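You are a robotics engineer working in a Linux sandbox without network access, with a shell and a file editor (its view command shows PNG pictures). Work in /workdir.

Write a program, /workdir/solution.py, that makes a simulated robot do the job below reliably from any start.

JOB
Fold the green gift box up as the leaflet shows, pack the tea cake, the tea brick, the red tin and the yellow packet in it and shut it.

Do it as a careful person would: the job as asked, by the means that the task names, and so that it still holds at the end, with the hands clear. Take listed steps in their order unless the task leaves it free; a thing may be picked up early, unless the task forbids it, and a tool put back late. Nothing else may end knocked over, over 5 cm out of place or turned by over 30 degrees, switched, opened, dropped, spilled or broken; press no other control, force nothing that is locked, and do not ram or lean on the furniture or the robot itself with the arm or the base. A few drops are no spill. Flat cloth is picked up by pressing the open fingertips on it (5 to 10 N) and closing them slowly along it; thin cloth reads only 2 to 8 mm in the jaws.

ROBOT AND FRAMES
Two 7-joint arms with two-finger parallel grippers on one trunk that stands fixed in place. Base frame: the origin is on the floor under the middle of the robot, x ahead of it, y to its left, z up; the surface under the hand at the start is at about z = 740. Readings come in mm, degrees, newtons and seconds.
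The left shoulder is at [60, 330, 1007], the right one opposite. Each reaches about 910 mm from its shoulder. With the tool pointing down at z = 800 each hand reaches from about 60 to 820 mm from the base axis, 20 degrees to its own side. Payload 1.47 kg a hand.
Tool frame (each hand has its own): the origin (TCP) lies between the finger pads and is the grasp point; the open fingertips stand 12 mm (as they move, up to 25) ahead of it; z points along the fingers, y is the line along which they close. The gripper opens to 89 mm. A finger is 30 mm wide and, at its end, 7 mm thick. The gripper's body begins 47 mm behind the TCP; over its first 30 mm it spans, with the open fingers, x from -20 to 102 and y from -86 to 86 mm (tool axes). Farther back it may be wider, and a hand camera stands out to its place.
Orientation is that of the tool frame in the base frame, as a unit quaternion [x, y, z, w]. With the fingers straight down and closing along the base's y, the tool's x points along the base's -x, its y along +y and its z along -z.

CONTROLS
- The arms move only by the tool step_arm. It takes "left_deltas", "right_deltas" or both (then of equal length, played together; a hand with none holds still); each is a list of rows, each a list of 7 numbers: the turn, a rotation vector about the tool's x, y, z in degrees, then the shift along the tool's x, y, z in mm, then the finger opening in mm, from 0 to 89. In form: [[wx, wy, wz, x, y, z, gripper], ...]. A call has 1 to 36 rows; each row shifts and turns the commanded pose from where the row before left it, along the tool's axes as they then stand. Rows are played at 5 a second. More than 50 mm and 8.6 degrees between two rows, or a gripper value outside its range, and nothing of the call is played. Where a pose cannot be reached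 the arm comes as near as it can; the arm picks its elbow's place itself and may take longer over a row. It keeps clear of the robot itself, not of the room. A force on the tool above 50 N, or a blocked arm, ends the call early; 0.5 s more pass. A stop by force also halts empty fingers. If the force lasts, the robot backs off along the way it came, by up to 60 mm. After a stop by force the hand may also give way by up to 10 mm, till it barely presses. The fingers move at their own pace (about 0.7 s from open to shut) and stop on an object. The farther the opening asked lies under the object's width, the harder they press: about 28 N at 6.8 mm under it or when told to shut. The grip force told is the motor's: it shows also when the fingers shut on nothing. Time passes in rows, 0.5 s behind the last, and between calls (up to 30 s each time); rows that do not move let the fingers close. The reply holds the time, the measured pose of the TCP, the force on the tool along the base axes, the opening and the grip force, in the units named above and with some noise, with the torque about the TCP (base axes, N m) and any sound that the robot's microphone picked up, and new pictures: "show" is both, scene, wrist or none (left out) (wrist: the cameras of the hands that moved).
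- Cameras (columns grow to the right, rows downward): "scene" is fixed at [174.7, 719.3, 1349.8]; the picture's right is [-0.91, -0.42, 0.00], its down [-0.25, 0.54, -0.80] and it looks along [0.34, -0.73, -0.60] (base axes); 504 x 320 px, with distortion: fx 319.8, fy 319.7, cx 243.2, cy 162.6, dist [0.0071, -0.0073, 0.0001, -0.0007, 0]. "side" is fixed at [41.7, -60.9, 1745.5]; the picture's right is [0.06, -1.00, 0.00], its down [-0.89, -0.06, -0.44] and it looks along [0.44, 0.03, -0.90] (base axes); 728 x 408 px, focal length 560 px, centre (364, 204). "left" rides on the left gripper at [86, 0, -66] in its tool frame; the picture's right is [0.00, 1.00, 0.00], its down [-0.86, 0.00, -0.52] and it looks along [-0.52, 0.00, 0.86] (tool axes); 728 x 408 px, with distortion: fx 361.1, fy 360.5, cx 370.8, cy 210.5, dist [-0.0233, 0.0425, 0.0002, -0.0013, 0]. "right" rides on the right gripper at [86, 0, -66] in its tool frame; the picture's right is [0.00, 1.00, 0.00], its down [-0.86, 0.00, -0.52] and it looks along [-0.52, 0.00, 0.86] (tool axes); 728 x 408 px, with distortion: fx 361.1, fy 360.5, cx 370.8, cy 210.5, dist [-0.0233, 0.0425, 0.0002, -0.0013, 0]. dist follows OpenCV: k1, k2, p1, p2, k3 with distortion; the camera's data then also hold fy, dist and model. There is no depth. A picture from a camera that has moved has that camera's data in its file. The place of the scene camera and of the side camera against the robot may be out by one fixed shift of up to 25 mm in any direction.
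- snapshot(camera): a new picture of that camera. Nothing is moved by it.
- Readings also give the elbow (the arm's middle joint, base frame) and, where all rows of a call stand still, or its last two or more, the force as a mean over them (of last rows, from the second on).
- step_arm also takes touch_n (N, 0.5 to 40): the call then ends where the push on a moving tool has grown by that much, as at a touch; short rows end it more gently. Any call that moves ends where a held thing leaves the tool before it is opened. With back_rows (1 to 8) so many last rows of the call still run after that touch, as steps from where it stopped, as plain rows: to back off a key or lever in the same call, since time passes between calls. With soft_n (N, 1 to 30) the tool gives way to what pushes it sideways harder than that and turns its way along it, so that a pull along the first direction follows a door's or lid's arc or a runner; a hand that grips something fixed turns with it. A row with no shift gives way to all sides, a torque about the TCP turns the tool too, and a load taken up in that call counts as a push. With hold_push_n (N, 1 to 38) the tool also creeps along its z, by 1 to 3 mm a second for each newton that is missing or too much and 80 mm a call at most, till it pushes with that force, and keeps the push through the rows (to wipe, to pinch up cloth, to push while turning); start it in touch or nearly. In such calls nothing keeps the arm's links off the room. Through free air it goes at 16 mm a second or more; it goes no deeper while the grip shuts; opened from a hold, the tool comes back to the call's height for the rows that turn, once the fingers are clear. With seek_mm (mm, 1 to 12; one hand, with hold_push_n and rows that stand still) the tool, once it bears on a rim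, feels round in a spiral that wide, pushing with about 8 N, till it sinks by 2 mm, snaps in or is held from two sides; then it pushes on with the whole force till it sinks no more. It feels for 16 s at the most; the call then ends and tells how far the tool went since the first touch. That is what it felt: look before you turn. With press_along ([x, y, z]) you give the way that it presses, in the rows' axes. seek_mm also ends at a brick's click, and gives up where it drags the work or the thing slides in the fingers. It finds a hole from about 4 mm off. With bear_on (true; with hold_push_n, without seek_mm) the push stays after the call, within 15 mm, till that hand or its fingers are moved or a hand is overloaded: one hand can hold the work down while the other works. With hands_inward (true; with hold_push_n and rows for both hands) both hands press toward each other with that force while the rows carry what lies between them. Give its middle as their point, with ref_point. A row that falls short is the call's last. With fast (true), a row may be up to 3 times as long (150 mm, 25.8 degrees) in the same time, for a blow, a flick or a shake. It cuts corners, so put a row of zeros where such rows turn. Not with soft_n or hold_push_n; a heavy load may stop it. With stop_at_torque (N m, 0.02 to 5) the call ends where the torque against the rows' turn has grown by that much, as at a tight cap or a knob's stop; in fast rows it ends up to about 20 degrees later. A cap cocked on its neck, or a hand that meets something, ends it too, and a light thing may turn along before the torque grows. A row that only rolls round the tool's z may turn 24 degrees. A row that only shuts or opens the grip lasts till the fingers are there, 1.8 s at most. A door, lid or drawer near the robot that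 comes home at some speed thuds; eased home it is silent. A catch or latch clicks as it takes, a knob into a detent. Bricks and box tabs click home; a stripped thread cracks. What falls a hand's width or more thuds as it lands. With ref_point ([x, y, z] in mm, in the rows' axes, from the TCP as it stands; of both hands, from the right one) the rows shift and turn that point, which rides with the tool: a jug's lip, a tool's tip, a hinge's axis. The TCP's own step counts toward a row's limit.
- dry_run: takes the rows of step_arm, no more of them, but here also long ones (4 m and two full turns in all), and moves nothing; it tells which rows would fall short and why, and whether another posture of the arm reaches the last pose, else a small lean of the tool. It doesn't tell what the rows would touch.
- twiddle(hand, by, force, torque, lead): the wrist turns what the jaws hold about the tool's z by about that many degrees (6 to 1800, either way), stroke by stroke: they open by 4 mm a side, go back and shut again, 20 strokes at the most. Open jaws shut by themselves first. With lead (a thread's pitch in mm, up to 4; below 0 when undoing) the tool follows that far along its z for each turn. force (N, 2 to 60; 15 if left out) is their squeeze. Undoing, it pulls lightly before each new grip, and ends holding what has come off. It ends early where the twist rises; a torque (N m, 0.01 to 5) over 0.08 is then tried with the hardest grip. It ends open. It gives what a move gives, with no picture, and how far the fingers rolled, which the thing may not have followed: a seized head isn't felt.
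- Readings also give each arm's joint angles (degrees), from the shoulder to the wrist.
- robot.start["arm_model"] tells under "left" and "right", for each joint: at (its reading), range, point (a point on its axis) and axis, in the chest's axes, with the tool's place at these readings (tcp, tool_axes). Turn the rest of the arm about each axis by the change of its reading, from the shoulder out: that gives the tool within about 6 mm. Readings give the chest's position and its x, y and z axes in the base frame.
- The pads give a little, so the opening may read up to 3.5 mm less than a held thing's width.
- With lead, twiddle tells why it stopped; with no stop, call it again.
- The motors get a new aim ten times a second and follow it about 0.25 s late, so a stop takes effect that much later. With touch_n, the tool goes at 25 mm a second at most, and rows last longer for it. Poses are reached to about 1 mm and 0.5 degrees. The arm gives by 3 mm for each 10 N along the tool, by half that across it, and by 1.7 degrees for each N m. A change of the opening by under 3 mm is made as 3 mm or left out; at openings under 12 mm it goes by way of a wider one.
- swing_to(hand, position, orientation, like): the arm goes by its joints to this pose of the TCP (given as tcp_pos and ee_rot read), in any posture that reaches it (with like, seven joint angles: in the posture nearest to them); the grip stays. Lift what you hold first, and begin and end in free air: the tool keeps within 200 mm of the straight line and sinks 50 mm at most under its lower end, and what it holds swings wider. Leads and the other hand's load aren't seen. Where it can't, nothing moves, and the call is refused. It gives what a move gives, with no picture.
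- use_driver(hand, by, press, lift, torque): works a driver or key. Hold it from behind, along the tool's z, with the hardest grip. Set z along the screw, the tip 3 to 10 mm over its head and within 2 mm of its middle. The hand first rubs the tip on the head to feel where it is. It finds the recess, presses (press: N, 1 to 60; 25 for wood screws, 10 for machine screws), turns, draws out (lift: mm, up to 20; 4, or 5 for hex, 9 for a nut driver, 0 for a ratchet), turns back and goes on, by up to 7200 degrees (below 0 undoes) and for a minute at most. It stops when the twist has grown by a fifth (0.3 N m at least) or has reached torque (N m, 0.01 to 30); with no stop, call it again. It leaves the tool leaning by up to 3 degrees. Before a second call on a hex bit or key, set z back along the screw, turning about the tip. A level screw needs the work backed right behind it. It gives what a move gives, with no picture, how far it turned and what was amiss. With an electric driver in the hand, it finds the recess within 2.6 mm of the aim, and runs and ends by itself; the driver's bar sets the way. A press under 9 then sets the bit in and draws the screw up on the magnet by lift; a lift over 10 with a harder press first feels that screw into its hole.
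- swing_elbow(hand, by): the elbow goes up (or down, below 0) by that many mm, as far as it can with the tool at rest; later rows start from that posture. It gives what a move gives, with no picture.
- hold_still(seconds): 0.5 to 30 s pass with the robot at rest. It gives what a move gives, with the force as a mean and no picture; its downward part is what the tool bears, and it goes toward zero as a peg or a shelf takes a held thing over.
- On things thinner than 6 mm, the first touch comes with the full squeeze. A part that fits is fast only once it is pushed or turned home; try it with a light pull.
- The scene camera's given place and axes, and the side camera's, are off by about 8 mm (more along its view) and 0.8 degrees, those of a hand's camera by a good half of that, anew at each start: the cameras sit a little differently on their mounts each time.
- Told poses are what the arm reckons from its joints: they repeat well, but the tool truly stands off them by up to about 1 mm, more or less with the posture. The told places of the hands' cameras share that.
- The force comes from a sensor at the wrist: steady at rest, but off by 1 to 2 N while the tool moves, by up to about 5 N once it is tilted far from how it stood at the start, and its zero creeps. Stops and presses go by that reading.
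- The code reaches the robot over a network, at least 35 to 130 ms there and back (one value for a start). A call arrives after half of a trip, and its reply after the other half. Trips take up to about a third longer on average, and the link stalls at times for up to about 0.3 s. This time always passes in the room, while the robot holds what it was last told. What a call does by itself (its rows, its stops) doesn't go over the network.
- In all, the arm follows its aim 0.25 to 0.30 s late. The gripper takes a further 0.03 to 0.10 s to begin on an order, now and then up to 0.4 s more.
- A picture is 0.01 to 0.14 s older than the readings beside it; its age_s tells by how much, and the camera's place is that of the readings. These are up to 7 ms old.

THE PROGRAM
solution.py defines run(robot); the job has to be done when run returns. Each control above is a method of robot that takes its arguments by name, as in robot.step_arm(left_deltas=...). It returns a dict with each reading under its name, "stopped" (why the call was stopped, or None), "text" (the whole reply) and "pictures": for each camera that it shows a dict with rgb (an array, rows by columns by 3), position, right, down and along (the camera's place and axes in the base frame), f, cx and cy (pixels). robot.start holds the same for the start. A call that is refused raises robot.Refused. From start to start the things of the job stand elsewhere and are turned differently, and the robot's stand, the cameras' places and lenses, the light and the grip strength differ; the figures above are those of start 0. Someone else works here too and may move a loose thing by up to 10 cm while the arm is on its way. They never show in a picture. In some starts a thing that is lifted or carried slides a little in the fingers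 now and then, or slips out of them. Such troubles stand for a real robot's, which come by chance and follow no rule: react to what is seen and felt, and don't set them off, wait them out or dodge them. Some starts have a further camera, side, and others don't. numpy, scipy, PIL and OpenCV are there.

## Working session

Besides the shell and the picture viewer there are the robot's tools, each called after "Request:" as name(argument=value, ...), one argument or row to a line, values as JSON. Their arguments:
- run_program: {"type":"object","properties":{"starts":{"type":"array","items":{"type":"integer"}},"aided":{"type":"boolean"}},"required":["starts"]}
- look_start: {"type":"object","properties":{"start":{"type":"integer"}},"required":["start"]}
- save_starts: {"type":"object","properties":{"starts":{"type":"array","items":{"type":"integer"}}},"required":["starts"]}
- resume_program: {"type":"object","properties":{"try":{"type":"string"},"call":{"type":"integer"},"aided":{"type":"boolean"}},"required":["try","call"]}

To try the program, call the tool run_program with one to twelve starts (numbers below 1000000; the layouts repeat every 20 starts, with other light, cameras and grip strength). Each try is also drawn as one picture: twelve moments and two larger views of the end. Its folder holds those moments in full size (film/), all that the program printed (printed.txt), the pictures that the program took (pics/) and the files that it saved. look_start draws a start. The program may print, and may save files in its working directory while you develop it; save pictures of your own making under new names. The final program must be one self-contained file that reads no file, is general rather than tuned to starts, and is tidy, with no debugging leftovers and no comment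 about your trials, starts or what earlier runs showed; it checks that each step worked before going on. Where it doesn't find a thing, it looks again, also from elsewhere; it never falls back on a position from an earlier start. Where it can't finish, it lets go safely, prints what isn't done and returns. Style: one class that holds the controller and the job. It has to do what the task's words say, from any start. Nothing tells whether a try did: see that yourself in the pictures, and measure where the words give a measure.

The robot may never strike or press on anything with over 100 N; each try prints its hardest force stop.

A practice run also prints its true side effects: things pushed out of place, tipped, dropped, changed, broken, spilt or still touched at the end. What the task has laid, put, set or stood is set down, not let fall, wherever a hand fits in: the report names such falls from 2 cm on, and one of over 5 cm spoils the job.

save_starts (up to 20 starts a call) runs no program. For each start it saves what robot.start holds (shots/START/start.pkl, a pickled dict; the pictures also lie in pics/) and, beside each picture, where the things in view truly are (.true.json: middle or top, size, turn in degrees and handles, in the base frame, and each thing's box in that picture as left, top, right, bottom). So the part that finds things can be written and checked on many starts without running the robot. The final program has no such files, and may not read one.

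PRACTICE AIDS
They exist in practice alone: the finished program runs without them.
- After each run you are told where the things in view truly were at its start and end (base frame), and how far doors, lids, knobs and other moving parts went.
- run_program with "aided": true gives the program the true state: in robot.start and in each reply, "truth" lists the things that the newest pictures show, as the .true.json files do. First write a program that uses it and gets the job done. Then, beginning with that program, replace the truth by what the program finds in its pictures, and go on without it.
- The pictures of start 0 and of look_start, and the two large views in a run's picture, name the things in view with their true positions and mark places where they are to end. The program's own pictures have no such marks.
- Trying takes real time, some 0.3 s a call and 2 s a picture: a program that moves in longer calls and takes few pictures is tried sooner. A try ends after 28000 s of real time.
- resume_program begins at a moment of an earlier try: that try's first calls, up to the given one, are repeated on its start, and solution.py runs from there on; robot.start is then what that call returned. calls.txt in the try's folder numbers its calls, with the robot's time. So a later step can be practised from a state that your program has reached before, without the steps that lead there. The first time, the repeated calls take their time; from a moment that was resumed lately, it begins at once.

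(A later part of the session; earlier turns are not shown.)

Request:
run_program(
  starts=[102,103,104,105,106,109,110,111,112,115,116,119],
  aided=true,
)

```text
start 102: the program ran to its end; ended at 1166 s after 511 calls; force stops 0; side effects: none; picture: runs/076_start102/film.png
truly, at the start (base frame, mm): green gift box middle [430.0, -12.0, 741.0], turned -21.0 degrees; tea cake middle [576.0, 400.0, 750.0], turned 164.0 degrees; green gift box inside top [430.0, -11.0, 743.0], turned -21.0 degrees; tea brick middle [398.0, -319.0, 749.0], turned 10.0 degrees; red tin middle [366.0, 346.0, 750.0], turned -71.0 degrees; yellow packet middle [565.0, -194.0, 750.0], turned 84.0 degrees; green gift box right front ear middle [495.0, -151.0, 741.0], turned to -0.0 degrees (shut 90.0, open 0.0); green gift box front wall middle [393.0, -111.0, 741.0], turned to -0.0 degrees (shut 90.0, open 0.0); green gift box wall top middle [383.0, -136.0, 741.0], turned to -0.0 degrees (shut 90.0, open 0.0); green gift box inner wall middle [374.0, -161.0, 741.0], turned to 0.0 degrees (shut 90.0, open 0.0); green gift box right side middle [533.0, -51.0, 741.0], turned to 0.0 degrees (shut 90.0, open 0.0); green gift box left front ear middle [289.0, -74.0, 741.0], turned to -0.0 degrees (shut 90.0, open 0.0); green gift box left lid wing middle [409.0, 218.0, 741.0], turned to 0.0 degrees (shut 90.0, open 0.0); green gift box lid middle [502.0, 180.0, 741.0], turned to 0.0 degrees (shut 90.0, open 0.0); green gift box left back ear middle [364.0, 125.0, 741.0], turned to 0.0 degrees (shut 90.0, open 0.0); green gift box left side middle [327.0, 27.0, 741.0], turned to 0.0 degrees (shut 90.0, open 0.0)
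truly, at the end (base frame, mm): green gift box wall top middle [403.0, -81.0, 789.0], turned to 88.5 degrees (shut 90.0, open 0.0); green gift box front wall middle [402.0, -84.0, 765.0], turned to 89.4 degrees (shut 90.0, open 0.0); green gift box inner wall middle [405.0, -77.0, 766.0], turned to 90.6 degrees (shut 90.0, open 0.0); green gift box lid flap middle [406.0, -74.0, 763.0], turned to 88.3 degrees (shut 90.0, open 0.0); green gift box back wall middle [462.0, 68.0, 765.0], turned to 90.5 degrees (shut 90.0, open 0.0); green gift box right side middle [513.0, -39.0, 765.0], turned to 89.4 degrees (shut 90.0, open 0.0); green gift box left lid wing middle [356.0, 25.0, 767.0], turned to 87.7 degrees (shut 90.0, open 0.0)
truly, parts that move: green gift box right front ear turns from 90 (shut) to 0 (open) degrees: -0 at the start, -56.7 to 151.6 on the way, 89.6 at the end; green gift box front wall turns from 90 (shut) to 0 (open) degrees: -0 at the start, -0.2 to 90.6 on the way, 89.4 at the end; green gift box wall top turns from 90 (shut) to 0 (open) degrees: -0 at the start, -0 to 97.9 on the way, 88.5 at the end; green gift box inner wall turns from 90 (shut) to 0 (open) degrees: 0 at the start, 0 to 107.3 on the way, 90.6 at the end; green gift box right side turns from 90 (shut) to 0 (open) degrees: 0 at the start, 0 to 154.2 on the way, 89.4 at the end; green gift box left front ear turns from 90 (shut) to 0 (open) degrees: -0 at the start, -47.4 to 154.3 on the way, 89.6 at the end; green gift box left lid wing turns from 90 (shut) to 0 (open) degrees: 0 at the start, 0 to 141.5 on the way, 87.7 at the end; green gift box lid turns from 90 (shut) to 0 (open) degrees: 0 at the start, -0.9 to 92 on the way, 92 at the end
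2] g49.7 box 431 -11 741 -22 0
  down r [37.  38.9  4.4] F[0.1 0.1 0.4] g49.7 box 431 -11 741 -22 0
  look mis 0.002 vs truth -1.3 -0.0 -0.1 vs last 0.1 -0.1 0.0 front=90/89 top=87/88 inner=93/91 tuck=82/85 rs=90/90 ls=90/90 rfe=90/90 lfe=90/90 rbe=91/90 lbe=89/88 rw=83/83 lw=82/84
== lift the lid t=982 cpu=159
pair 28 ('right', 24, 24, 38, 0, 0, 0)
  hover mis 0.003 vs truth 1.1 -0.9 -0.1 vs last 2.4 -0.9 -0.0
  press r [ -1.4 -84.5  46.6] F[-0.3 -1.6 16.6] g37.2 box 431 -11 741 -22 0
  hover mis 0.002 vs truth -1.6 0.5 -0.2 vs last -0.3 0.6 -0.2
  pinch l [ 84.1 213.   20.3] F[ 0.2 -0.   2.8] g2.9 r [ -1.5 -84.5  46.5] F[ 0.5 -1.7 16.3] g37.2 lid=0 tuck=85 box 432 -11 741 -22 0
  lift l [ 83.1 134.5 123.8] F[0.8 0.7 0.2] g2.9 r [ -1.6 -84.6  46.2] F[ 0.1 -1.6 16.8] g37.2 lid=6 tuck=85 box 432 -10 742 -22 1
  look mis 0.002 vs truth -1.2 0.1 -0.5 vs last 1.1 1.1 -0.5 front=90/89 top=87/88 inner=93/91 back=20/0 tuck=83/85 rs=90/90 ls=90/90 rfe=90/90 lfe=90/90 rbe=91/90 lbe=90/88 rw=82/83 lw=83/84
== shut the lid t=1026 cpu=170
pair 27 ('right', 22, 23, 62, 0, 0, 0)
  hover mis 0.001 vs truth -1.2 -0.9 -0.6 vs last -0.0 -1.0 -0.1
  press r [ -1.3 -84.9  46.2] F[-1.2 -5.3 18.5] g37.7 box 432 -10 741 -22 0
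  hover mis 0.007 vs truth -0.1 0.0 -0.5 vs last 1.1 -0.1 -0.0
  spread l [-57.9  34.9  35.7] F[-0.1 -0.2  0.1] g0.0 rs=89 ls=89 box 431 -8 741 -21 0
  look mis 0.002 vs truth -0.4 0.8 -0.7 vs last -0.2 2.7 0.9 front=90/89 top=87/88 inner=93/91 back=20/21 tuck=83/85 rs=90/89 ls=90/89 rfe=90/90 lfe=90/90 rbe=91/90 lbe=90/88 rw=82/83 lw=83/84
pair 27 ('right', 22, 23, 67, 0, 0, 0)
  hover mis 0.002 vs truth -0.5 -0.4 -0.6 vs last -0.1 -1.2 0.1
  press r [ -2.4 -84.2  47.4] F[-1.3 -2.4 18.9] g36.0 box 432 -8 741 -21 0
  hover mis 0.008 vs truth -4.6 1.9 -1.4 vs last -3.2 1.1 -0.7
  push l [ 0.1 -9.9 95.6] F[-0.1  1.4  0.5] g35.5 back=90 lid=63 tuck=85 box 432 -8 741 -21 0
  tuck l [  0.1 -19.7  72.5] F[-0.9  2.1  2.1] g35.5 r [ -2.3 -84.6  48.2] F[-0.7 -5.3 20.2] g36.5 lid=80 tuck=102 box 432 -7 741 -21 0
  press l [  0.3 -21.9  52.8] F[-0.3  0.8  4. ] g35.5 lid=92 tuck=88 box 432 -7 741 -21 0
  free l [  0.1 -22.7  90.7] F[-0.3 -0.2 -0.3] g35.5 lid=92 tuck=88 rw=88 lw=88 ls=89 box 432 -7 741 -21 0
  look mis 0.003 vs truth -0.7 0.6 -0.3 vs last 0.7 0.7 0.3 front=90/89 top=87/88 inner=93/91 back=91/90 lid=93/92 tuck=88/88 rs=90/89 ls=90/89 rfe=90/90 lfe=90/90 rbe=92/90 lbe=90/90 rw=88/88 lw=88/88
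The box is folded, packed and shut.
end t=1166 cpu=187 16:01:52

start 103: the program ran to its end; ended at 1115 s after 498 calls; force stops 0; side effects: none; picture: runs/076_start103/film.png
truly, at the start (base frame, mm): green gift box middle [448.0, 26.0, 741.0], turned 178.0 degrees; tea cake middle [452.0, 403.0, 750.0], turned -1.0 degrees; green gift box inside top [448.0, 24.0, 743.0], turned 178.0 degrees; tea brick middle [576.0, -296.0, 749.0], turned -21.0 degrees; red tin middle [374.0, 318.0, 750.0], turned 95.0 degrees; yellow packet middle [369.0, -419.0, 750.0], turned -163.0 degrees; green gift box inner wall middle [455.0, 184.0, 741.0], turned to 0.0 degrees (shut 90.0, open 0.0); green gift box wall top middle [454.0, 158.0, 741.0], turned to -0.0 degrees (shut 90.0, open 0.0); green gift box lid middle [439.0, -179.0, 741.0], turned to 0.0 degrees (shut 90.0, open 0.0); green gift box front wall middle [452.0, 131.0, 741.0], turned to -0.0 degrees (shut 90.0, open 0.0); green gift box lid flap middle [435.0, -275.0, 741.0], turned to 0.0 degrees (shut 90.0, open 0.0); green gift box right lid wing middle [339.0, -178.0, 741.0], turned to 0.0 degrees (shut 90.0, open 0.0); green gift box left front ear middle [562.0, 128.0, 741.0], turned to -0.0 degrees (shut 90.0, open 0.0); green gift box left lid wing middle [539.0, -187.0, 741.0], turned to 0.0 degrees (shut 90.0, open 0.0); green gift box back wall middle [443.0, -79.0, 741.0], turned to -0.0 degrees (shut 90.0, open 0.0); green gift box right front ear middle [343.0, 138.0, 741.0], turned to -0.0 degrees (shut 90.0, open 0.0)
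truly, at the end (base frame, mm): green gift box inside top [454.0, 23.0, 743.0], turned 178.0 degrees; green gift box wall top middle [457.0, 103.0, 789.0], turned to 89.1 degrees (shut 90.0, open 0.0); green gift box front wall middle [457.0, 106.0, 765.0], turned to 89.4 degrees (shut 90.0, open 0.0); green gift box inner wall middle [457.0, 99.0, 765.0], turned to 90.0 degrees (shut 90.0, open 0.0); green gift box lid flap middle [457.0, 96.0, 763.0], turned to 88.3 degrees (shut 90.0, open 0.0); green gift box back wall middle [452.0, -57.0, 765.0], turned to 90.5 degrees (shut 90.0, open 0.0); green gift box lid middle [454.0, 20.0, 785.0], turned to 92.0 degrees (shut 90.0, open 0.0); green gift box right side middle [368.0, 27.0, 765.0], turned to 89.5 degrees (shut 90.0, open 0.0); green gift box right lid wing middle [372.0, 25.0, 767.0], turned to 87.7 degrees (shut 90.0, open 0.0)
truly, parts that move: green gift box inner wall turns from 90 (shut) to 0 (open) degrees: 0 at the start, 0 to 107.9 on the way, 90 at the end; green gift box wall top turns from 90 (shut) to 0 (open) degrees: -0 at the start, -0 to 98.1 on the way, 89.1 at the end; green gift box lid turns from 90 (shut) to 0 (open) degrees: 0 at the start, -0.8 to 92 on the way, 92 at the end; green gift box front wall turns from 90 (shut) to 0 (open) degrees: -0 at the start, -0.1 to 90.6 on the way, 89.4 at the end; green gift box lid flap turns from 90 (shut) to 0 (open) degrees: 0 at the start, 0 to 141.5 on the way, 88.3 at the end; green gift box right lid wing turns from 90 (shut) to 0 (open) degrees: 0 at the start, 0 to 141.5 on the way, 87.7 at the end; green gift box left front ear turns from 90 (shut) to 0 (open) degrees: -0 at the start, -54.7 to 153.8 on the way, 89.6 at the end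; green gift box left lid wing turns from 90 (shut) to 0 (open) degrees: 0 at the start, 0 to 142 on the way, 87.7 at the end
2 27 741 177 0
  down r [34.8 38.2  4.9] F[-0.2  0.2  0.3] g49.7 box 452 27 741 177 0
  look mis 0.004 vs truth 1.2 1.0 0.1 vs last -0.0 0.1 -0.1 front=90/89 top=87/89 inner=93/90 tuck=80/84 rs=90/91 ls=90/91 rfe=90/90 lfe=90/90 rbe=92/92 lbe=90/90 rw=84/84 lw=84/84
== lift the lid t=930 cpu=150
pair 27 ('left', 22, 22, 106, 0, 0, 1)
  hover mis 0.001 vs truth -0.4 -0.6 0.1 vs last -1.5 -1.6 0.0
  press l [  1.9 -82.8  47.6] F[ 1.  -4.2 19. ] g37.2 box 452 27 741 177 0
  hover mis 0.011 vs truth -0.8 -1.1 0.4 vs last -2.0 -2.1 0.3
  pinch r [-82.8 213.7  19.6] F[-0.7 -0.2  0.6] g2.9 l [  1.9 -82.5  47.6] F[ 0.5 -3.8 18.8] g37.2 lid=-0 tuck=84 box 453 27 741 177 0
  lift r [-82.2 134.8 124.7] F[0.2 3.  1. ] g2.9 l [  1.8 -82.5  47.5] F[-0.  -1.3 18.6] g36.9 lid=3 tuck=84 box 453 26 742 177 0
  look mis 0.003 vs truth 0.9 -0.3 0.5 vs last 0.8 -2.3 0.5 front=90/89 top=87/89 inner=93/90 back=18/0 lid=4/-1 tuck=81/84 rs=90/91 ls=90/91 rfe=90/90 lfe=90/90 rbe=94/92 lbe=91/90 rw=83/84 lw=82/84
== shut the lid t=982 cpu=159
pair 28 ('left', 22, 24, 62, 0, 0, 0)
  hover mis 0.001 vs truth -0.4 -0.7 0.4 vs last -1.4 -0.4 -0.2
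  press l [  1.1 -83.2  48.2] F[ 1.3 -3.1 20.5] g37.2 box 453 26 741 177 0
  hover mis 0.010 vs truth 1.6 0.0 0.3 vs last 0.7 0.3 -0.2
  spread r [-58.8  34.2  36.2] F[ 0.1 -0.1 -0.2] g0.0 rs=89 ls=89 box 454 26 741 178 0
  look mis 0.004 vs truth 1.2 -0.0 -0.0 vs last 1.2 -0.7 0.4 front=90/89 top=87/89 inner=93/90 back=19/23 lid=2/-1 tuck=82/84 rs=90/89 ls=90/89 rfe=90/90 lfe=90/90 rbe=93/92 lbe=91/90 rw=83/84 lw=83/84
pair 28 ('left', 22, 22, 67, 0, 0, 0)
  hover mis 0.003 vs truth -0.6 -0.5 -0.0 vs last -1.8 -0.5 -0.0
  press l [  2.1 -83.3  48. ] F[ 1.5 -5.  20.9] g34.3 box 454 25 741 178 0
  hover mis 0.021 vs truth 1.3 3.4 -0.6 vs last 0.1 3.4 -0.6
  shift 4.7
  push r [ 0.9 -9.5 96.8] F[-0.   1.1  1.1] g35.6 back=91 lid=63 tuck=84 box 454 24 741 178 0
  tuck r [  0.9 -18.8  73.3] F[0.4 2.6 3.4] g35.9 l [  2.2 -82.8  49. ] F[ 1.3 -6.5 22. ] g34.1 lid=79 tuck=105 box 454 24 741 178 0
  press r [  0.7 -21.6  53.6] F[0.  1.6 3.8] g35.6 lid=92 tuck=88 box 454 24 741 178 0
  free r [  1.1 -22.   91.2] F[ 0.2 -0.1  0.5] g35.6 lid=92 tuck=88 rw=88 lw=88 rs=90 box 454 24 741 178 0
  look mis 0.005 vs truth 1.1 -0.9 -0.4 vs last -0.1 -1.9 -0.4 front=90/89 top=87/89 inner=93/90 back=91/90 lid=102/92 tuck=88/88 rs=90/90 ls=90/89 rfe=90/90 lfe=90/90 rbe=92/92 lbe=92/90 rw=88/88 lw=88/88
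The box is folded, packed and shut.
end t=1115 cpu=177 15:59:42

start 104: the program ran to its end; ended at 1377 s after 605 calls; force stops 0; side effects: none; picture: runs/076_start104/film.png
truly, at the start (base frame, mm): green gift box middle [625.0, -6.0, 741.0], turned -158.0 degrees; tea cake middle [578.0, 425.0, 750.0], turned 32.0 degrees; green gift box inside top [626.0, -7.0, 743.0], turned -158.0 degrees; tea brick middle [617.0, -397.0, 749.0], turned 91.0 degrees; red tin middle [583.0, 236.0, 750.0], turned -89.0 degrees; yellow packet middle [506.0, -266.0, 750.0], turned 138.0 degrees; green gift box right back ear middle [562.0, -143.0, 741.0], turned to 0.0 degrees (shut 90.0, open 0.0); green gift box right side middle [523.0, -46.0, 741.0], turned to 0.0 degrees (shut 90.0, open 0.0); green gift box right lid wing middle [609.0, -236.0, 741.0], turned to 0.0 degrees (shut 90.0, open 0.0); green gift box right front ear middle [484.0, 54.0, 741.0], turned to -0.0 degrees (shut 90.0, open 0.0); green gift box inner wall middle [567.0, 142.0, 741.0], turned to 0.0 degrees (shut 90.0, open 0.0); green gift box back wall middle [664.0, -104.0, 741.0], turned to -0.0 degrees (shut 90.0, open 0.0); green gift box wall top middle [577.0, 117.0, 741.0], turned to -0.0 degrees (shut 90.0, open 0.0); green gift box front wall middle [587.0, 92.0, 741.0], turned to -0.0 degrees (shut 90.0, open 0.0); green gift box lid middle [701.0, -197.0, 741.0], turned to 0.0 degrees (shut 90.0, open 0.0); green gift box left front ear middle [688.0, 135.0, 741.0], turned to -0.0 degrees (shut 90.0, open 0.0)
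truly, at the end (base frame, mm): green gift box inside top [519.0, -10.0, 743.0], turned -155.0 degrees; green gift box wall top middle [486.0, 63.0, 789.0], turned to 87.9 degrees (shut 90.0, open 0.0); green gift box front wall middle [484.0, 66.0, 765.0], turned to 89.4 degrees (shut 90.0, open 0.0); green gift box back wall middle [553.0, -82.0, 765.0], turned to 90.5 degrees (shut 90.0, open 0.0); green gift box inner wall middle [487.0, 60.0, 766.0], turned to 91.2 degrees (shut 90.0, open 0.0); green gift box lid flap middle [489.0, 57.0, 763.0], turned to 88.4 degrees (shut 90.0, open 0.0); green gift box right lid wing middle [444.0, -45.0, 767.0], turned to 87.8 degrees (shut 90.0, open 0.0); green gift box right side middle [440.0, -44.0, 765.0], turned to 89.7 degrees (shut 90.0, open 0.0)
truly, parts that move: green gift box right back ear turns from 90 (shut) to 0 (open) degrees: 0 at the start, -45.5 to 164.2 on the way, 95.8 at the end; green gift box right side turns from 90 (shut) to 0 (open) degrees: 0 at the start, 0 to 150.9 on the way, 89.7 at the end; green gift box right lid wing turns from 90 (shut) to 0 (open) degrees: 0 at the start, 0 to 141 on the way, 87.8 at the end; green gift box right front ear turns from 90 (shut) to 0 (open) degrees: -0 at the start, -45.5 to 152.3 on the way, 89.6 at the end; green gift box inner wall turns from 90 (shut) to 0 (open) degrees: 0 at the start, 0 to 107.6 on the way, 91.2 at the end; green gift box back wall turns from 90 (shut) to 0 (open) degrees: -0 at the start, -0.7 to 90.6 on the way, 90.5 at the end; green gift box wall top turns from 90 (shut) to 0 (open) degrees: -0 at the start, -0.1 to 97.8 on the way, 87.9 at the end; green gift box front wall turns from 90 (shut) to 0 (open) degrees: -0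 at the start, -0.2 to 90.5 on the way, 89.4 at the end
516 -4 741 -155 0
  down r [38.  38.1  4.4] F[-0.5  0.1  0.1] g49.3 box 516 -4 741 -155 0
  look mis 0.002 vs truth -1.8 0.4 -0.3 vs last -0.2 0.1 -0.0 front=90/89 top=87/87 inner=93/93 tuck=85/88 rs=90/90 ls=90/90 rfe=90/90 lfe=90/90 rbe=97/96 lbe=88/87 rw=81/83 lw=86/85
== lift the lid t=1192 cpu=210
pair 28 ('left', 22, 23, 106, 0, 0, 0)
  hover mis 0.001 vs truth -1.7 1.2 -0.2 vs last 0.1 0.8 0.1
  press l [  3.2 -83.2  46.7] F[ 0.4 -1.2 16.1] g37.2 box 516 -4 741 -155 0
  hover mis 0.003 vs truth -1.4 -0.7 0.5 vs last 0.4 -1.1 -0.2
  pinch r [ 83.6 213.2  19.7] F[-0.8 -0.6  0.4] g3.3 l [  3.3 -83.2  46.4] F[ 0.3 -1.5 16.2] g37.2 lid=-0 tuck=88 box 516 -5 741 -156 0
  lift r [ 83.9 134.3 125.5] F[ 3.1  2.3 -2.6] g2.9 l [  3.4 -83.3  46.2] F[ 0.2 -1.4 15.8] g37.2 lid=4 tuck=88 box 516 -6 743 -156 1
  look mis 0.002 vs truth -0.5 0.3 0.4 vs last 1.3 -2.1 -0.3 front=90/89 top=87/87 inner=93/92 back=19/0 tuck=86/88 rs=90/90 ls=90/90 rfe=90/90 lfe=90/90 rbe=98/96 lbe=88/87 rw=82/83 lw=84/85
== shut the lid t=1244 cpu=218
pair 27 ('left', 22, 23, 62, 0, 0, 0)
  hover mis 0.001 vs truth -0.7 0.8 0.4 vs last -0.2 0.5 0.0
  press l [  2.4 -83.4  48. ] F[ 0.  -3.3 20.1] g37.6 box 516 -6 741 -156 0
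  hover mis 0.006 vs truth -0.8 -0.4 0.6 vs last -0.3 -0.6 0.3
  spread r [-57.7  34.5  36.6] F[ 0.  -0.2 -0.3] g0.0 rs=89 ls=89 box 518 -7 741 -155 0
  look mis 0.002 vs truth -0.6 0.3 -0.1 vs last 1.9 -1.9 0.6 front=90/89 top=87/87 inner=93/92 back=20/20 tuck=86/88 rs=90/89 ls=90/89 rfe=90/90 lfe=90/90 rbe=98/96 lbe=88/87 rw=82/83 lw=85/85
pair 27 ('left', 22, 22, 67, 0, 0, 0)
  hover mis 0.002 vs truth -0.8 1.2 -0.1 vs last -0.2 0.9 -0.1
  press l [  2.2 -83.5  48. ] F[ 0.1 -1.6 18.1] g36.7 box 518 -8 741 -155 0
  hover mis 0.019 vs truth -5.2 2.8 0.4 vs last -4.6 2.4 0.4
  shift 4.2
  push r [ -1.9 -10.   95.3] F[0.1 1.4 0.8] g36.1 back=91 lid=64 tuck=88 box 519 -8 741 -155 0
  tuck r [ -1.5 -19.7  72.4] F[0.1 0.7 2.2] g36.1 l [  2.1 -83.8  48.9] F[ 1.2 -3.3 21.1] g37.2 lid=80 tuck=103 box 519 -8 741 -155 0
  press r [ -1.9 -21.7  53.2] F[0.6 1.1 3.9] g36.1 lid=92 tuck=88 box 519 -8 741 -155 0
  free r [ -2.1 -22.8  90.7] F[ 0.1  0.3 -0.4] g36.1 lid=92 tuck=88 rw=88 lw=88 ls=89 box 519 -8 741 -155 0
  look mis 0.005 vs truth -1.1 -0.0 -0.2 vs last 0.5 -0.3 -0.1 front=90/89 top=87/88 inner=93/91 back=90/90 lid=104/92 tuck=88/88 rs=90/89 ls=90/89 rfe=90/90 lfe=90/90 rbe=98/96 lbe=90/87 rw=89/88 lw=88/88
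The box is folded, packed and shut.
end t=1377 cpu=230 16:05:47

start 105: the program ran to its end; ended at 1248 s after 533 calls; force stops 0; side effects: none; picture: runs/076_start105/film.png
truly, at the start (base frame, mm): green gift box middle [578.0, 105.0, 741.0], turned 174.0 degrees; tea cake middle [712.0, 323.0, 750.0], turned 124.0 degrees; green gift box inside top [578.0, 103.0, 743.0], turned 174.0 degrees; tea brick middle [568.0, -280.0, 749.0], turned -18.0 degrees; red tin middle [539.0, 417.0, 750.0], turned 171.0 degrees; yellow packet middle [513.0, -400.0, 750.0], turned -26.0 degrees; green gift box inner wall middle [595.0, 262.0, 741.0], turned to 0.0 degrees (shut 90.0, open 0.0); green gift box wall top middle [592.0, 236.0, 741.0], turned to -0.0 degrees (shut 90.0, open 0.0); green gift box front wall middle [589.0, 209.0, 741.0], turned to -0.0 degrees (shut 90.0, open 0.0); green gift box right lid wing middle [456.0, -92.0, 741.0], turned to 0.0 degrees (shut 90.0, open 0.0); green gift box right front ear middle [480.0, 223.0, 741.0], turned to -0.0 degrees (shut 90.0, open 0.0); green gift box left front ear middle [699.0, 199.0, 741.0], turned to -0.0 degrees (shut 90.0, open 0.0); green gift box lid flap middle [545.0, -194.0, 741.0], turned to 0.0 degrees (shut 90.0, open 0.0); green gift box lid middle [556.0, -99.0, 741.0], turned to 0.0 degrees (shut 90.0, open 0.0); green gift box right back ear middle [457.0, 13.0, 741.0], turned to 0.0 degrees (shut 90.0, open 0.0); green gift box right side middle [468.0, 117.0, 741.0], turned to 0.0 degrees (shut 90.0, open 0.0)
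truly, at the end (base frame, mm): green gift box inside top [552.0, 103.0, 743.0], turned 175.0 degrees; green gift box wall top middle [559.0, 183.0, 789.0], turned to 88.2 degrees (shut 90.0, open 0.0); green gift box front wall middle [559.0, 186.0, 765.0], turned to 89.4 degrees (shut 90.0, open 0.0); green gift box inner wall middle [558.0, 179.0, 766.0], turned to 90.9 degrees (shut 90.0, open 0.0); green gift box lid flap middle [558.0, 176.0, 763.0], turned to 88.3 degrees (shut 90.0, open 0.0); green gift box right side middle [465.0, 112.0, 765.0], turned to 89.4 degrees (shut 90.0, open 0.0); green gift box right lid wing middle [469.0, 110.0, 767.0], turned to 87.7 degrees (shut 90.0, open 0.0); green gift box lid middle [551.0, 100.0, 785.0], turned to 92.0 degrees (shut 90.0, open 0.0); green gift box left side middle [638.0, 97.0, 765.0], turned to 89.5 degrees (shut 90.0, open 0.0)
truly, parts that move: green gift box inner wall turns from 90 (shut) to 0 (open) degrees: 0 at the start, 0 to 108 on the way, 90.9 at the end; green gift box wall top turns from 90 (shut) to 0 (open) degrees: -0 at the start, -0 to 97.1 on the way, 88.2 at the end; green gift box front wall turns from 90 (shut) to 0 (open) degrees: -0 at the start, -0.1 to 90.6 on the way, 89.4 at the end; green gift box right lid wing turns from 90 (shut) to 0 (open) degrees: 0 at the start, 0 to 144.7 on the way, 87.7 at the end; green gift box right front ear turns from 90 (shut) to 0 (open) degrees: -0 at the start, -37.6 to 152.8 on the way, 89.6 at the end; green gift box left front ear turns from 90 (shut) to 0 (open) degrees: -0 at the start, -50.3 to 152.4 on the way, 89.6 at the end; green gift box lid flap turns from 90 (shut) to 0 (open) degrees: 0 at the start, 0 to 141.4 on the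 way, 88.3 at the end; green gift box lid turns from 90 (shut) to 0 (open) degrees: 0 at the start, -0.6 to 92 on the way, 92 at the end
174 0
  down r [37.6 37.5  4.5] F[-0.   0.1  0.1] g49.6 box 549 107 741 174 0
  look mis 0.004 vs truth 1.0 0.8 -0.2 vs last 0.2 0.1 -0.1 front=90/89 top=87/87 inner=93/92 tuck=81/84 rs=90/89 ls=90/89 rfe=90/90 lfe=90/90 rbe=88/88 lbe=91/91 rw=85/86 lw=87/86
== lift the lid t=1059 cpu=174
pair 28 ('left', 24, 24, 38, 0, 0, 0)
  hover mis 0.007 vs truth 0.7 1.1 -0.5 vs last -0.2 0.3 -0.3
  press l [  1.3 -82.4  48.6] F[ 1.2 -2.7 18.8] g36.9 box 549 107 741 174 0
  hover mis 0.001 vs truth 1.8 -1.2 -0.3 vs last 0.8 -2.0 -0.0
  pinch r [ 83.2 213.5  20. ] F[1.6 2.  0.1] g2.9 l [  1.3 -82.2  48.5] F[ 1.1 -2.7 18.5] g36.9 lid=0 tuck=84 box 549 107 741 174 0
  lift r [ 83.6 133.3 124.7] F[ 1.6  3.5 -0.2] g2.9 l [  1.1 -81.5  48.3] F[ 0.3 -1.5 18.2] g36.9 lid=2 tuck=84 box 549 106 742 174 0
  look mis 0.005 vs truth 1.1 0.1 -0.1 vs last 1.1 -0.7 0.2 front=90/89 top=87/87 inner=93/92 back=20/0 lid=3/-0 tuck=81/84 rs=90/89 ls=90/89 rfe=90/90 lfe=90/90 rbe=87/88 lbe=91/91 rw=85/86 lw=84/85
== shut the lid t=1101 cpu=184
pair 28 ('left', 22, 24, 62, 0, 0, 0)
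  hover mis 0.004 vs truth -1.1 -0.8 -0.1 vs last -2.1 -0.9 -0.1
  press l [  1.6 -82.9  48.1] F[ 2.1 -3.6 20.3] g37.2 box 550 106 741 174 0
  hover mis 0.009 vs truth 1.3 1.4 -0.3 vs last 0.3 0.2 -0.2
  spread r [-57.6  35.1  36.7] F[ 0.5 -0.5  0.3] g0.0 rs=89 ls=89 box 551 105 741 175 0
  look mis 0.005 vs truth 2.0 0.8 -0.1 vs last 1.9 -1.3 1.0 front=90/89 top=87/87 inner=93/92 back=19/23 lid=3/-1 tuck=81/84 rs=90/89 ls=90/89 rfe=90/90 lfe=90/90 rbe=87/88 lbe=91/91 rw=85/86 lw=85/85
pair 28 ('left', 22, 22, 67, 0, 0, 0)
  hover mis 0.004 vs truth -0.6 0.1 -0.2 vs last -2.6 -0.7 -0.1
  press l [  1.2 -82.   48.2] F[ 0.2 -3.3 19.7] g37.6 box 551 105 741 175 0
  hover mis 0.027 vs truth -2.4 6.9 0.1 vs last -4.4 6.1 0.2
  shift 6.9
  push r [ 1.1 -8.4 95.6] F[-0.1  1.4  1. ] g35.5 back=91 lid=64 tuck=84 box 551 105 741 175 0
  tuck r [  0.7 -17.5  74.1] F[0.5 4.  5.4] g35.5 l [  1.  -81.3  49. ] F[ 2.4 -5.5 21. ] g37.6 lid=79 tuck=107 box 552 105 741 175 0
  press r [  0.8 -20.5  53.6] F[1.3 1.2 4.8] g35.5 lid=92 tuck=88 box 552 105 741 175 0
  free r [  0.9 -21.5  91.3] F[-0.   0.2  0.1] g35.5 lid=92 tuck=88 rw=88 lw=88 ls=90 box 552 105 741 175 0
  look mis 0.007 vs truth 0.8 -0.8 -0.4 vs last -0.2 -1.6 -0.3 front=90/89 top=87/88 inner=93/91 back=90/90 lid=98/92 tuck=88/88 rs=90/89 ls=90/90 rfe=90/90 lfe=90/90 rbe=88/90 lbe=93/91 rw=89/88 lw=88/88
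The box is folded, packed and shut.
end t=1248 cpu=203 16:03:41

start 106: the program ran to its end; ended at 1393 s after 618 calls; force stops 0; side effects: none; picture: runs/076_start106/film.png
truly, at the start (base frame, mm): green gift box middle [349.0, 91.0, 741.0], turned -165.0 degrees; tea cake middle [471.0, 429.0, 750.0], turned -97.0 degrees; green gift box inside top [349.0, 89.0, 743.0], turned -165.0 degrees; tea brick middle [277.0, -245.0, 749.0], turned 121.0 degrees; red tin middle [351.0, 355.0, 750.0], turned -97.0 degrees; yellow packet middle [303.0, -339.0, 750.0], turned -128.0 degrees; green gift box lid middle [403.0, -107.0, 741.0], turned to 0.0 degrees (shut 90.0, open 0.0); green gift box left lid wing middle [500.0, -84.0, 741.0], turned to 0.0 degrees (shut 90.0, open 0.0); green gift box lid flap middle [427.0, -199.0, 741.0], turned to 0.0 degrees (shut 90.0, open 0.0); green gift box back wall middle [376.0, -11.0, 741.0], turned to -0.0 degrees (shut 90.0, open 0.0); green gift box left back ear middle [482.0, 19.0, 741.0], turned to 0.0 degrees (shut 90.0, open 0.0); green gift box left front ear middle [427.0, 223.0, 741.0], turned to -0.0 degrees (shut 90.0, open 0.0); green gift box right lid wing middle [307.0, -136.0, 741.0], turned to 0.0 degrees (shut 90.0, open 0.0); green gift box wall top middle [315.0, 219.0, 741.0], turned to -0.0 degrees (shut 90.0, open 0.0); green gift box front wall middle [322.0, 193.0, 741.0], turned to -0.0 degrees (shut 90.0, open 0.0); green gift box inner wall middle [308.0, 244.0, 741.0], turned to 0.0 degrees (shut 90.0, open 0.0)
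truly, at the end (base frame, mm): green gift box inside top [423.0, 32.0, 743.0], turned -162.0 degrees; green gift box wall top middle [399.0, 108.0, 789.0], turned to 88.1 degrees (shut 90.0, open 0.0); green gift box front wall middle [398.0, 112.0, 765.0], turned to 89.4 degrees (shut 90.0, open 0.0); green gift box inner wall middle [400.0, 105.0, 766.0], turned to 91.0 degrees (shut 90.0, open 0.0); green gift box lid flap middle [401.0, 102.0, 763.0], turned to 88.4 degrees (shut 90.0, open 0.0); green gift box left side middle [505.0, 60.0, 765.0], turned to 89.5 degrees (shut 90.0, open 0.0); green gift box left lid wing middle [502.0, 57.0, 767.0], turned to 87.7 degrees (shut 90.0, open 0.0); green gift box back wall middle [448.0, -44.0, 765.0], turned to 90.5 degrees (shut 90.0, open 0.0); green gift box lid middle [424.0, 29.0, 785.0], turned to 91.9 degrees (shut 90.0, open 0.0)
truly, parts that move: green gift box lid turns from 90 (shut) to 0 (open) degrees: 0 at the start, -0.7 to 91.9 on the way, 91.9 at the end; green gift box left lid wing turns from 90 (shut) to 0 (open) degrees: 0 at the start, 0 to 145.2 on the way, 87.7 at the end; green gift box lid flap turns from 90 (shut) to 0 (open) degrees: 0 at the start, 0 to 142.8 on the way, 88.4 at the end; green gift box back wall turns from 90 (shut) to 0 (open) degrees: -0 at the start, -0.6 to 90.6 on the way, 90.5 at the end; green gift box left back ear turns from 90 (shut) to 0 (open) degrees: 0 at the start, -42.2 to 156.8 on the way, 90.7 at the end; green gift box left front ear turns from 90 (shut) to 0 (open) degrees: -0 at the start, -42.2 to 151.5 on the way, 89.6 at the end; green gift box right lid wing turns from 90 (shut) to 0 (open) degrees: 0 at the start, 0 to 143.4 on the way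, 87.7 at the end; green gift box wall top turns from 90 (shut) to 0 (open) degrees: -0 at the start, -0.1 to 97 on the way, 88.1 at the end
wn r [34.8 40.6  4. ] F[0.1 0.1 0.6] g49.6 box 420 36 741 -163 0
  look mis 0.004 vs truth 0.5 0.6 -0.0 vs last -0.0 -0.2 0.0 front=90/89 top=87/88 inner=93/91 tuck=82/84 rs=90/91 ls=90/89 rfe=90/90 lfe=90/90 rbe=93/92 lbe=92/91 rw=83/85 lw=88/86
== lift the lid t=1220 cpu=247
pair 28 ('left', 24, 24, 38, 0, 0, 0)
  hover mis 0.001 vs truth -0.7 2.7 0.1 vs last -1.1 2.1 0.2
  press l [  1.1 -83.7  48. ] F[-0.4 -3.6 18.2] g34.4 box 420 36 741 -163 0
  hover mis 0.001 vs truth 0.6 -0.6 0.0 vs last 0.1 -1.2 0.1
  pinch r [ 82.9 214.2  19.3] F[2.  1.9 0.1] g2.8 l [  1.3 -83.5  47.9] F[ 0.3 -3.2 18.3] g34.4 back=0 lid=0 tuck=84 box 420 36 741 -163 0
  lift r [ 84.4 133.9 124.4] F[ 2.6 -0.1 -0.9] g2.8 l [  1.3 -83.3  47.9] F[ 0.1 -1.8 17.5] g34.4 lid=3 tuck=84 box 419 35 742 -163 0
  look mis 0.003 vs truth 1.1 0.5 -0.1 vs last 0.6 -1.1 -0.1 front=90/89 top=87/88 inner=93/91 back=17/0 lid=5/-1 tuck=82/84 rs=90/91 ls=90/89 rfe=90/90 lfe=90/90 rbe=93/92 lbe=93/91 rw=83/85 lw=84/86
== shut the lid t=1260 cpu=252
pair 27 ('left', 22, 23, 62, 0, 0, 0)
  hover mis 0.003 vs truth 1.3 -1.3 0.3 vs last 0.2 -1.8 0.4
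  press l [  1.8 -83.8  47.5] F[ 1.2 -2.  19.3] g36.4 box 420 35 741 -163 0
  hover mis 0.005 vs truth 0.1 -0.4 -0.6 vs last -1.0 -0.9 -0.5
  spread r [-59.3  34.7  36.4] F[-0.3  0.5  0. ] g0.0 rs=89 ls=89 box 422 34 741 -162 0
  look mis 0.003 vs truth 0.6 0.3 -0.1 vs last 1.6 -1.2 1.0 front=90/89 top=87/88 inner=93/91 back=17/22 lid=5/-1 tuck=81/84 rs=90/89 ls=90/89 rfe=90/90 lfe=90/90 rbe=93/91 lbe=93/91 rw=84/85 lw=84/86
pair 28 ('left', 22, 23, 67, 0, 0, 0)
  hover mis 0.005 vs truth 0.8 -1.7 0.0 vs last 0.1 -2.0 0.1
  press l [  1.9 -83.5  47.8] F[ 1.5 -3.6 20. ] g37.2 box 422 34 741 -162 0
  hover mis 0.014 vs truth -0.9 4.5 -0.0 vs last -1.6 4.2 0.1
  shift 4.5
  push r [ 0.3 -8.7 95.5] F[-0.1  1.2  1.3] g36.0 back=91 lid=64 tuck=84 box 423 34 741 -162 0
  tuck r [  0.2 -19.3  72.4] F[-0.4  0.3  2.2] g36.0 l [  2.  -83.7  48.6] F[ 0.9 -5.  20.2] g37.6 lid=80 tuck=104 box 423 33 741 -162 0
  press r [ -0.7 -21.8  53.6] F[1.4 2.  5.8] g36.0 lid=92 tuck=88 box 423 33 741 -162 0
  free r [  0.  -22.2  90.7] F[ 0.4 -0.   0. ] g36.0 lid=92 tuck=88 rw=88 lw=88 rs=90 ls=90 box 423 34 741 -162 0
  look mis 0.007 vs truth -0.3 -0.5 -0.4 vs last 0.0 -0.8 -0.3 front=90/89 top=87/88 inner=93/91 back=91/90 lid=107/92 tuck=88/88 rs=90/90 ls=90/90 rfe=90/90 lfe=90/90 rbe=94/91 lbe=93/91 rw=91/88 lw=88/88
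The box is folded, packed and shut.
end t=1393 cpu=265 16:08:14

start 109: the program ran to its end; ended at 1306 s after 566 calls; force stops 0; side effects: none; picture: runs/076_start109/film.png
truly, at the start (base frame, mm): green gift box middle [487.0, 138.0, 741.0], turned 172.0 degrees; tea cake middle [585.0, 487.0, 750.0], turned 109.0 degrees; green gift box inside top [487.0, 136.0, 743.0], turned 172.0 degrees; tea brick middle [709.0, -243.0, 749.0], turned -151.0 degrees; red tin middle [487.0, 417.0, 750.0], turned -170.0 degrees; yellow packet middle [540.0, -285.0, 750.0], turned 57.0 degrees; green gift box right front ear middle [393.0, 260.0, 741.0], turned to -0.0 degrees (shut 90.0, open 0.0); green gift box right side middle [378.0, 153.0, 741.0], turned to 0.0 degrees (shut 90.0, open 0.0); green gift box front wall middle [501.0, 242.0, 741.0], turned to -0.0 degrees (shut 90.0, open 0.0); green gift box right lid wing middle [359.0, -54.0, 741.0], turned to 0.0 degrees (shut 90.0, open 0.0); green gift box wall top middle [505.0, 269.0, 741.0], turned to -0.0 degrees (shut 90.0, open 0.0); green gift box inner wall middle [509.0, 295.0, 741.0], turned to 0.0 degrees (shut 90.0, open 0.0); green gift box lid flap middle [445.0, -160.0, 741.0], turned to 0.0 degrees (shut 90.0, open 0.0); green gift box lid middle [458.0, -65.0, 741.0], turned to -0.0 degrees (shut 90.0, open 0.0); green gift box right back ear middle [363.0, 50.0, 741.0], turned to 0.0 degrees (shut 90.0, open 0.0); green gift box back wall middle [472.0, 34.0, 741.0], turned to -0.0 degrees (shut 90.0, open 0.0)
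truly, at the end (base frame, mm): green gift box wall top middle [510.0, 215.0, 789.0], turned to 88.8 degrees (shut 90.0, open 0.0); green gift box front wall middle [511.0, 218.0, 765.0], turned to 89.4 degrees (shut 90.0, open 0.0); green gift box inner wall middle [510.0, 211.0, 766.0], turned to 90.3 degrees (shut 90.0, open 0.0); green gift box lid flap middle [510.0, 208.0, 763.0], turned to 88.7 degrees (shut 90.0, open 0.0); green gift box right side middle [415.0, 147.0, 765.0], turned to 89.8 degrees (shut 90.0, open 0.0); green gift box right lid wing middle [419.0, 144.0, 767.0], turned to 87.8 degrees (shut 90.0, open 0.0); green gift box lid middle [501.0, 133.0, 785.0], turned to 91.7 degrees (shut 90.0, open 0.0); green gift box left side middle [587.0, 127.0, 765.0], turned to 89.9 degrees (shut 90.0, open 0.0); green gift box back wall middle [492.0, 56.0, 765.0], turned to 90.8 degrees (shut 90.0, open 0.0)
truly, parts that move: green gift box right front ear turns from 90 (shut) to 0 (open) degrees: -0 at the start, -59.3 to 150 on the way, 89.6 at the end; green gift box right side turns from 90 (shut) to 0 (open) degrees: 0 at the start, 0 to 154.8 on the way, 89.8 at the end; green gift box front wall turns from 90 (shut) to 0 (open) degrees: -0 at the start, -0.1 to 90.6 on the way, 89.4 at the end; green gift box right lid wing turns from 90 (shut) to 0 (open) degrees: 0 at the start, 0 to 142.3 on the way, 87.8 at the end; green gift box wall top turns from 90 (shut) to 0 (open) degrees: -0 at the start, -0 to 97.5 on the way, 88.8 at the end; green gift box inner wall turns from 90 (shut) to 0 (open) degrees: 0 at the start, 0 to 108.1 on the way, 90.3 at the end; green gift box lid flap turns from 90 (shut) to 0 (open) degrees: 0 at the start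, 0 to 141.4 on the way, 88.7 at the end; green gift box lid turns from 90 (shut) to 0 (open) degrees: -0 at the start, -1 to 91.7 on the way, 91.7 at the end
0 741 172 0
  down r [35.8 38.4  4.8] F[-0.1  0.2  0.5] g49.5 box 499 140 741 172 0
  look mis 0.004 vs truth 1.1 1.7 0.2 vs last 0.2 -0.0 -0.1 front=90/89 top=87/86 inner=93/93 tuck=81/84 rs=90/90 ls=90/89 rfe=90/90 lfe=90/90 rbe=99/98 lbe=103/102 rw=84/84 lw=86/84
== lift the lid t=1125 cpu=183
pair 27 ('left', 22, 22, 73, 0, 0, 1)
  hover mis 0.003 vs truth 1.2 0.6 -0.2 vs last 0.1 -1.1 -0.3
  press l [  2.  -82.1  47.1] F[ 0.9 -2.6 18.5] g36.7 box 499 140 741 172 0
  hover mis 0.003 vs truth -2.5 2.6 0.7 vs last -3.7 0.9 0.6
  pinch r [-82.8 213.5  20.4] F[-0.1 -0.3 -0.1] g2.7 l [  1.8 -81.9  47. ] F[ 0.4 -2.4 18.1] g36.7 lid=0 tuck=84 box 499 139 741 173 0
  lift r [-83.3 134.6 124.6] F[-0.8  2.6 -0.6] g2.7 l [  1.5 -82.7  46.8] F[ 0.7 -3.5 18.9] g36.7 lid=4 tuck=84 box 500 139 743 173 1
  look mis 0.004 vs truth 1.1 2.2 -0.2 vs last 1.0 -1.5 0.7 front=90/89 top=87/86 inner=93/93 back=19/0 tuck=81/84 rs=90/90 ls=90/89 rfe=90/90 lfe=90/90 rbe=99/98 lbe=103/102 rw=83/84 lw=84/84
== shut the lid t=1172 cpu=192
pair 28 ('left', 22, 24, 62, 0, 0, 0)
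  hover mis 0.001 vs truth 1.5 0.9 -0.5 vs last 0.3 -1.2 -0.3
  press l [  1.2 -82.6  47.1] F[ 0.7 -3.2 18.9] g37.4 box 500 138 741 173 0
  hover mis 0.006 vs truth -0.1 0.1 -0.2 vs last -1.2 -2.0 -0.1
  spread r [-57.6  34.1  36.2] F[-0.2 -0.1  0. ] g0.0 rs=89 ls=89 box 501 137 741 173 0
  look mis 0.005 vs truth 1.3 2.6 0.4 vs last 1.2 -0.6 0.6 front=90/89 top=87/86 inner=93/93 back=18/21 lid=1/-1 tuck=81/84 rs=90/89 ls=90/89 rfe=90/90 lfe=90/90 rbe=98/98 lbe=102/102 rw=83/84 lw=84/84
pair 28 ('left', 22, 22, 67, 0, 0, 0)
  hover mis 0.001 vs truth 1.6 1.1 0.1 vs last 0.3 -1.5 -0.3
  press l [  2.1 -82.8  46.8] F[ 1.3 -3.3 19.1] g36.3 box 501 137 741 173 0
  hover mis 0.018 vs truth -1.1 7.8 0.9 vs last -2.4 5.2 0.5
  shift 4.9
  push r [-0.3 -9.6 94.2] F[0.3 0.6 0.7] g35.9 back=91 lid=65 tuck=84 box 501 137 741 173 0
  tuck r [ -0.2 -19.3  70.6] F[-0.3  2.   2.6] g35.9 l [  2.1 -82.7  47.9] F[ 2.2 -5.2 20.9] g36.7 lid=81 tuck=103 box 501 137 741 173 0
  press r [ -0.8 -22.4  52.8] F[1.4 2.1 5.4] g35.9 lid=92 tuck=89 box 501 137 741 173 0
  free r [ -0.4 -22.7  89.2] F[-0.3 -0.1 -0.4] g35.5 lid=92 tuck=89 rw=88 lw=88 ls=90 box 501 137 741 173 0
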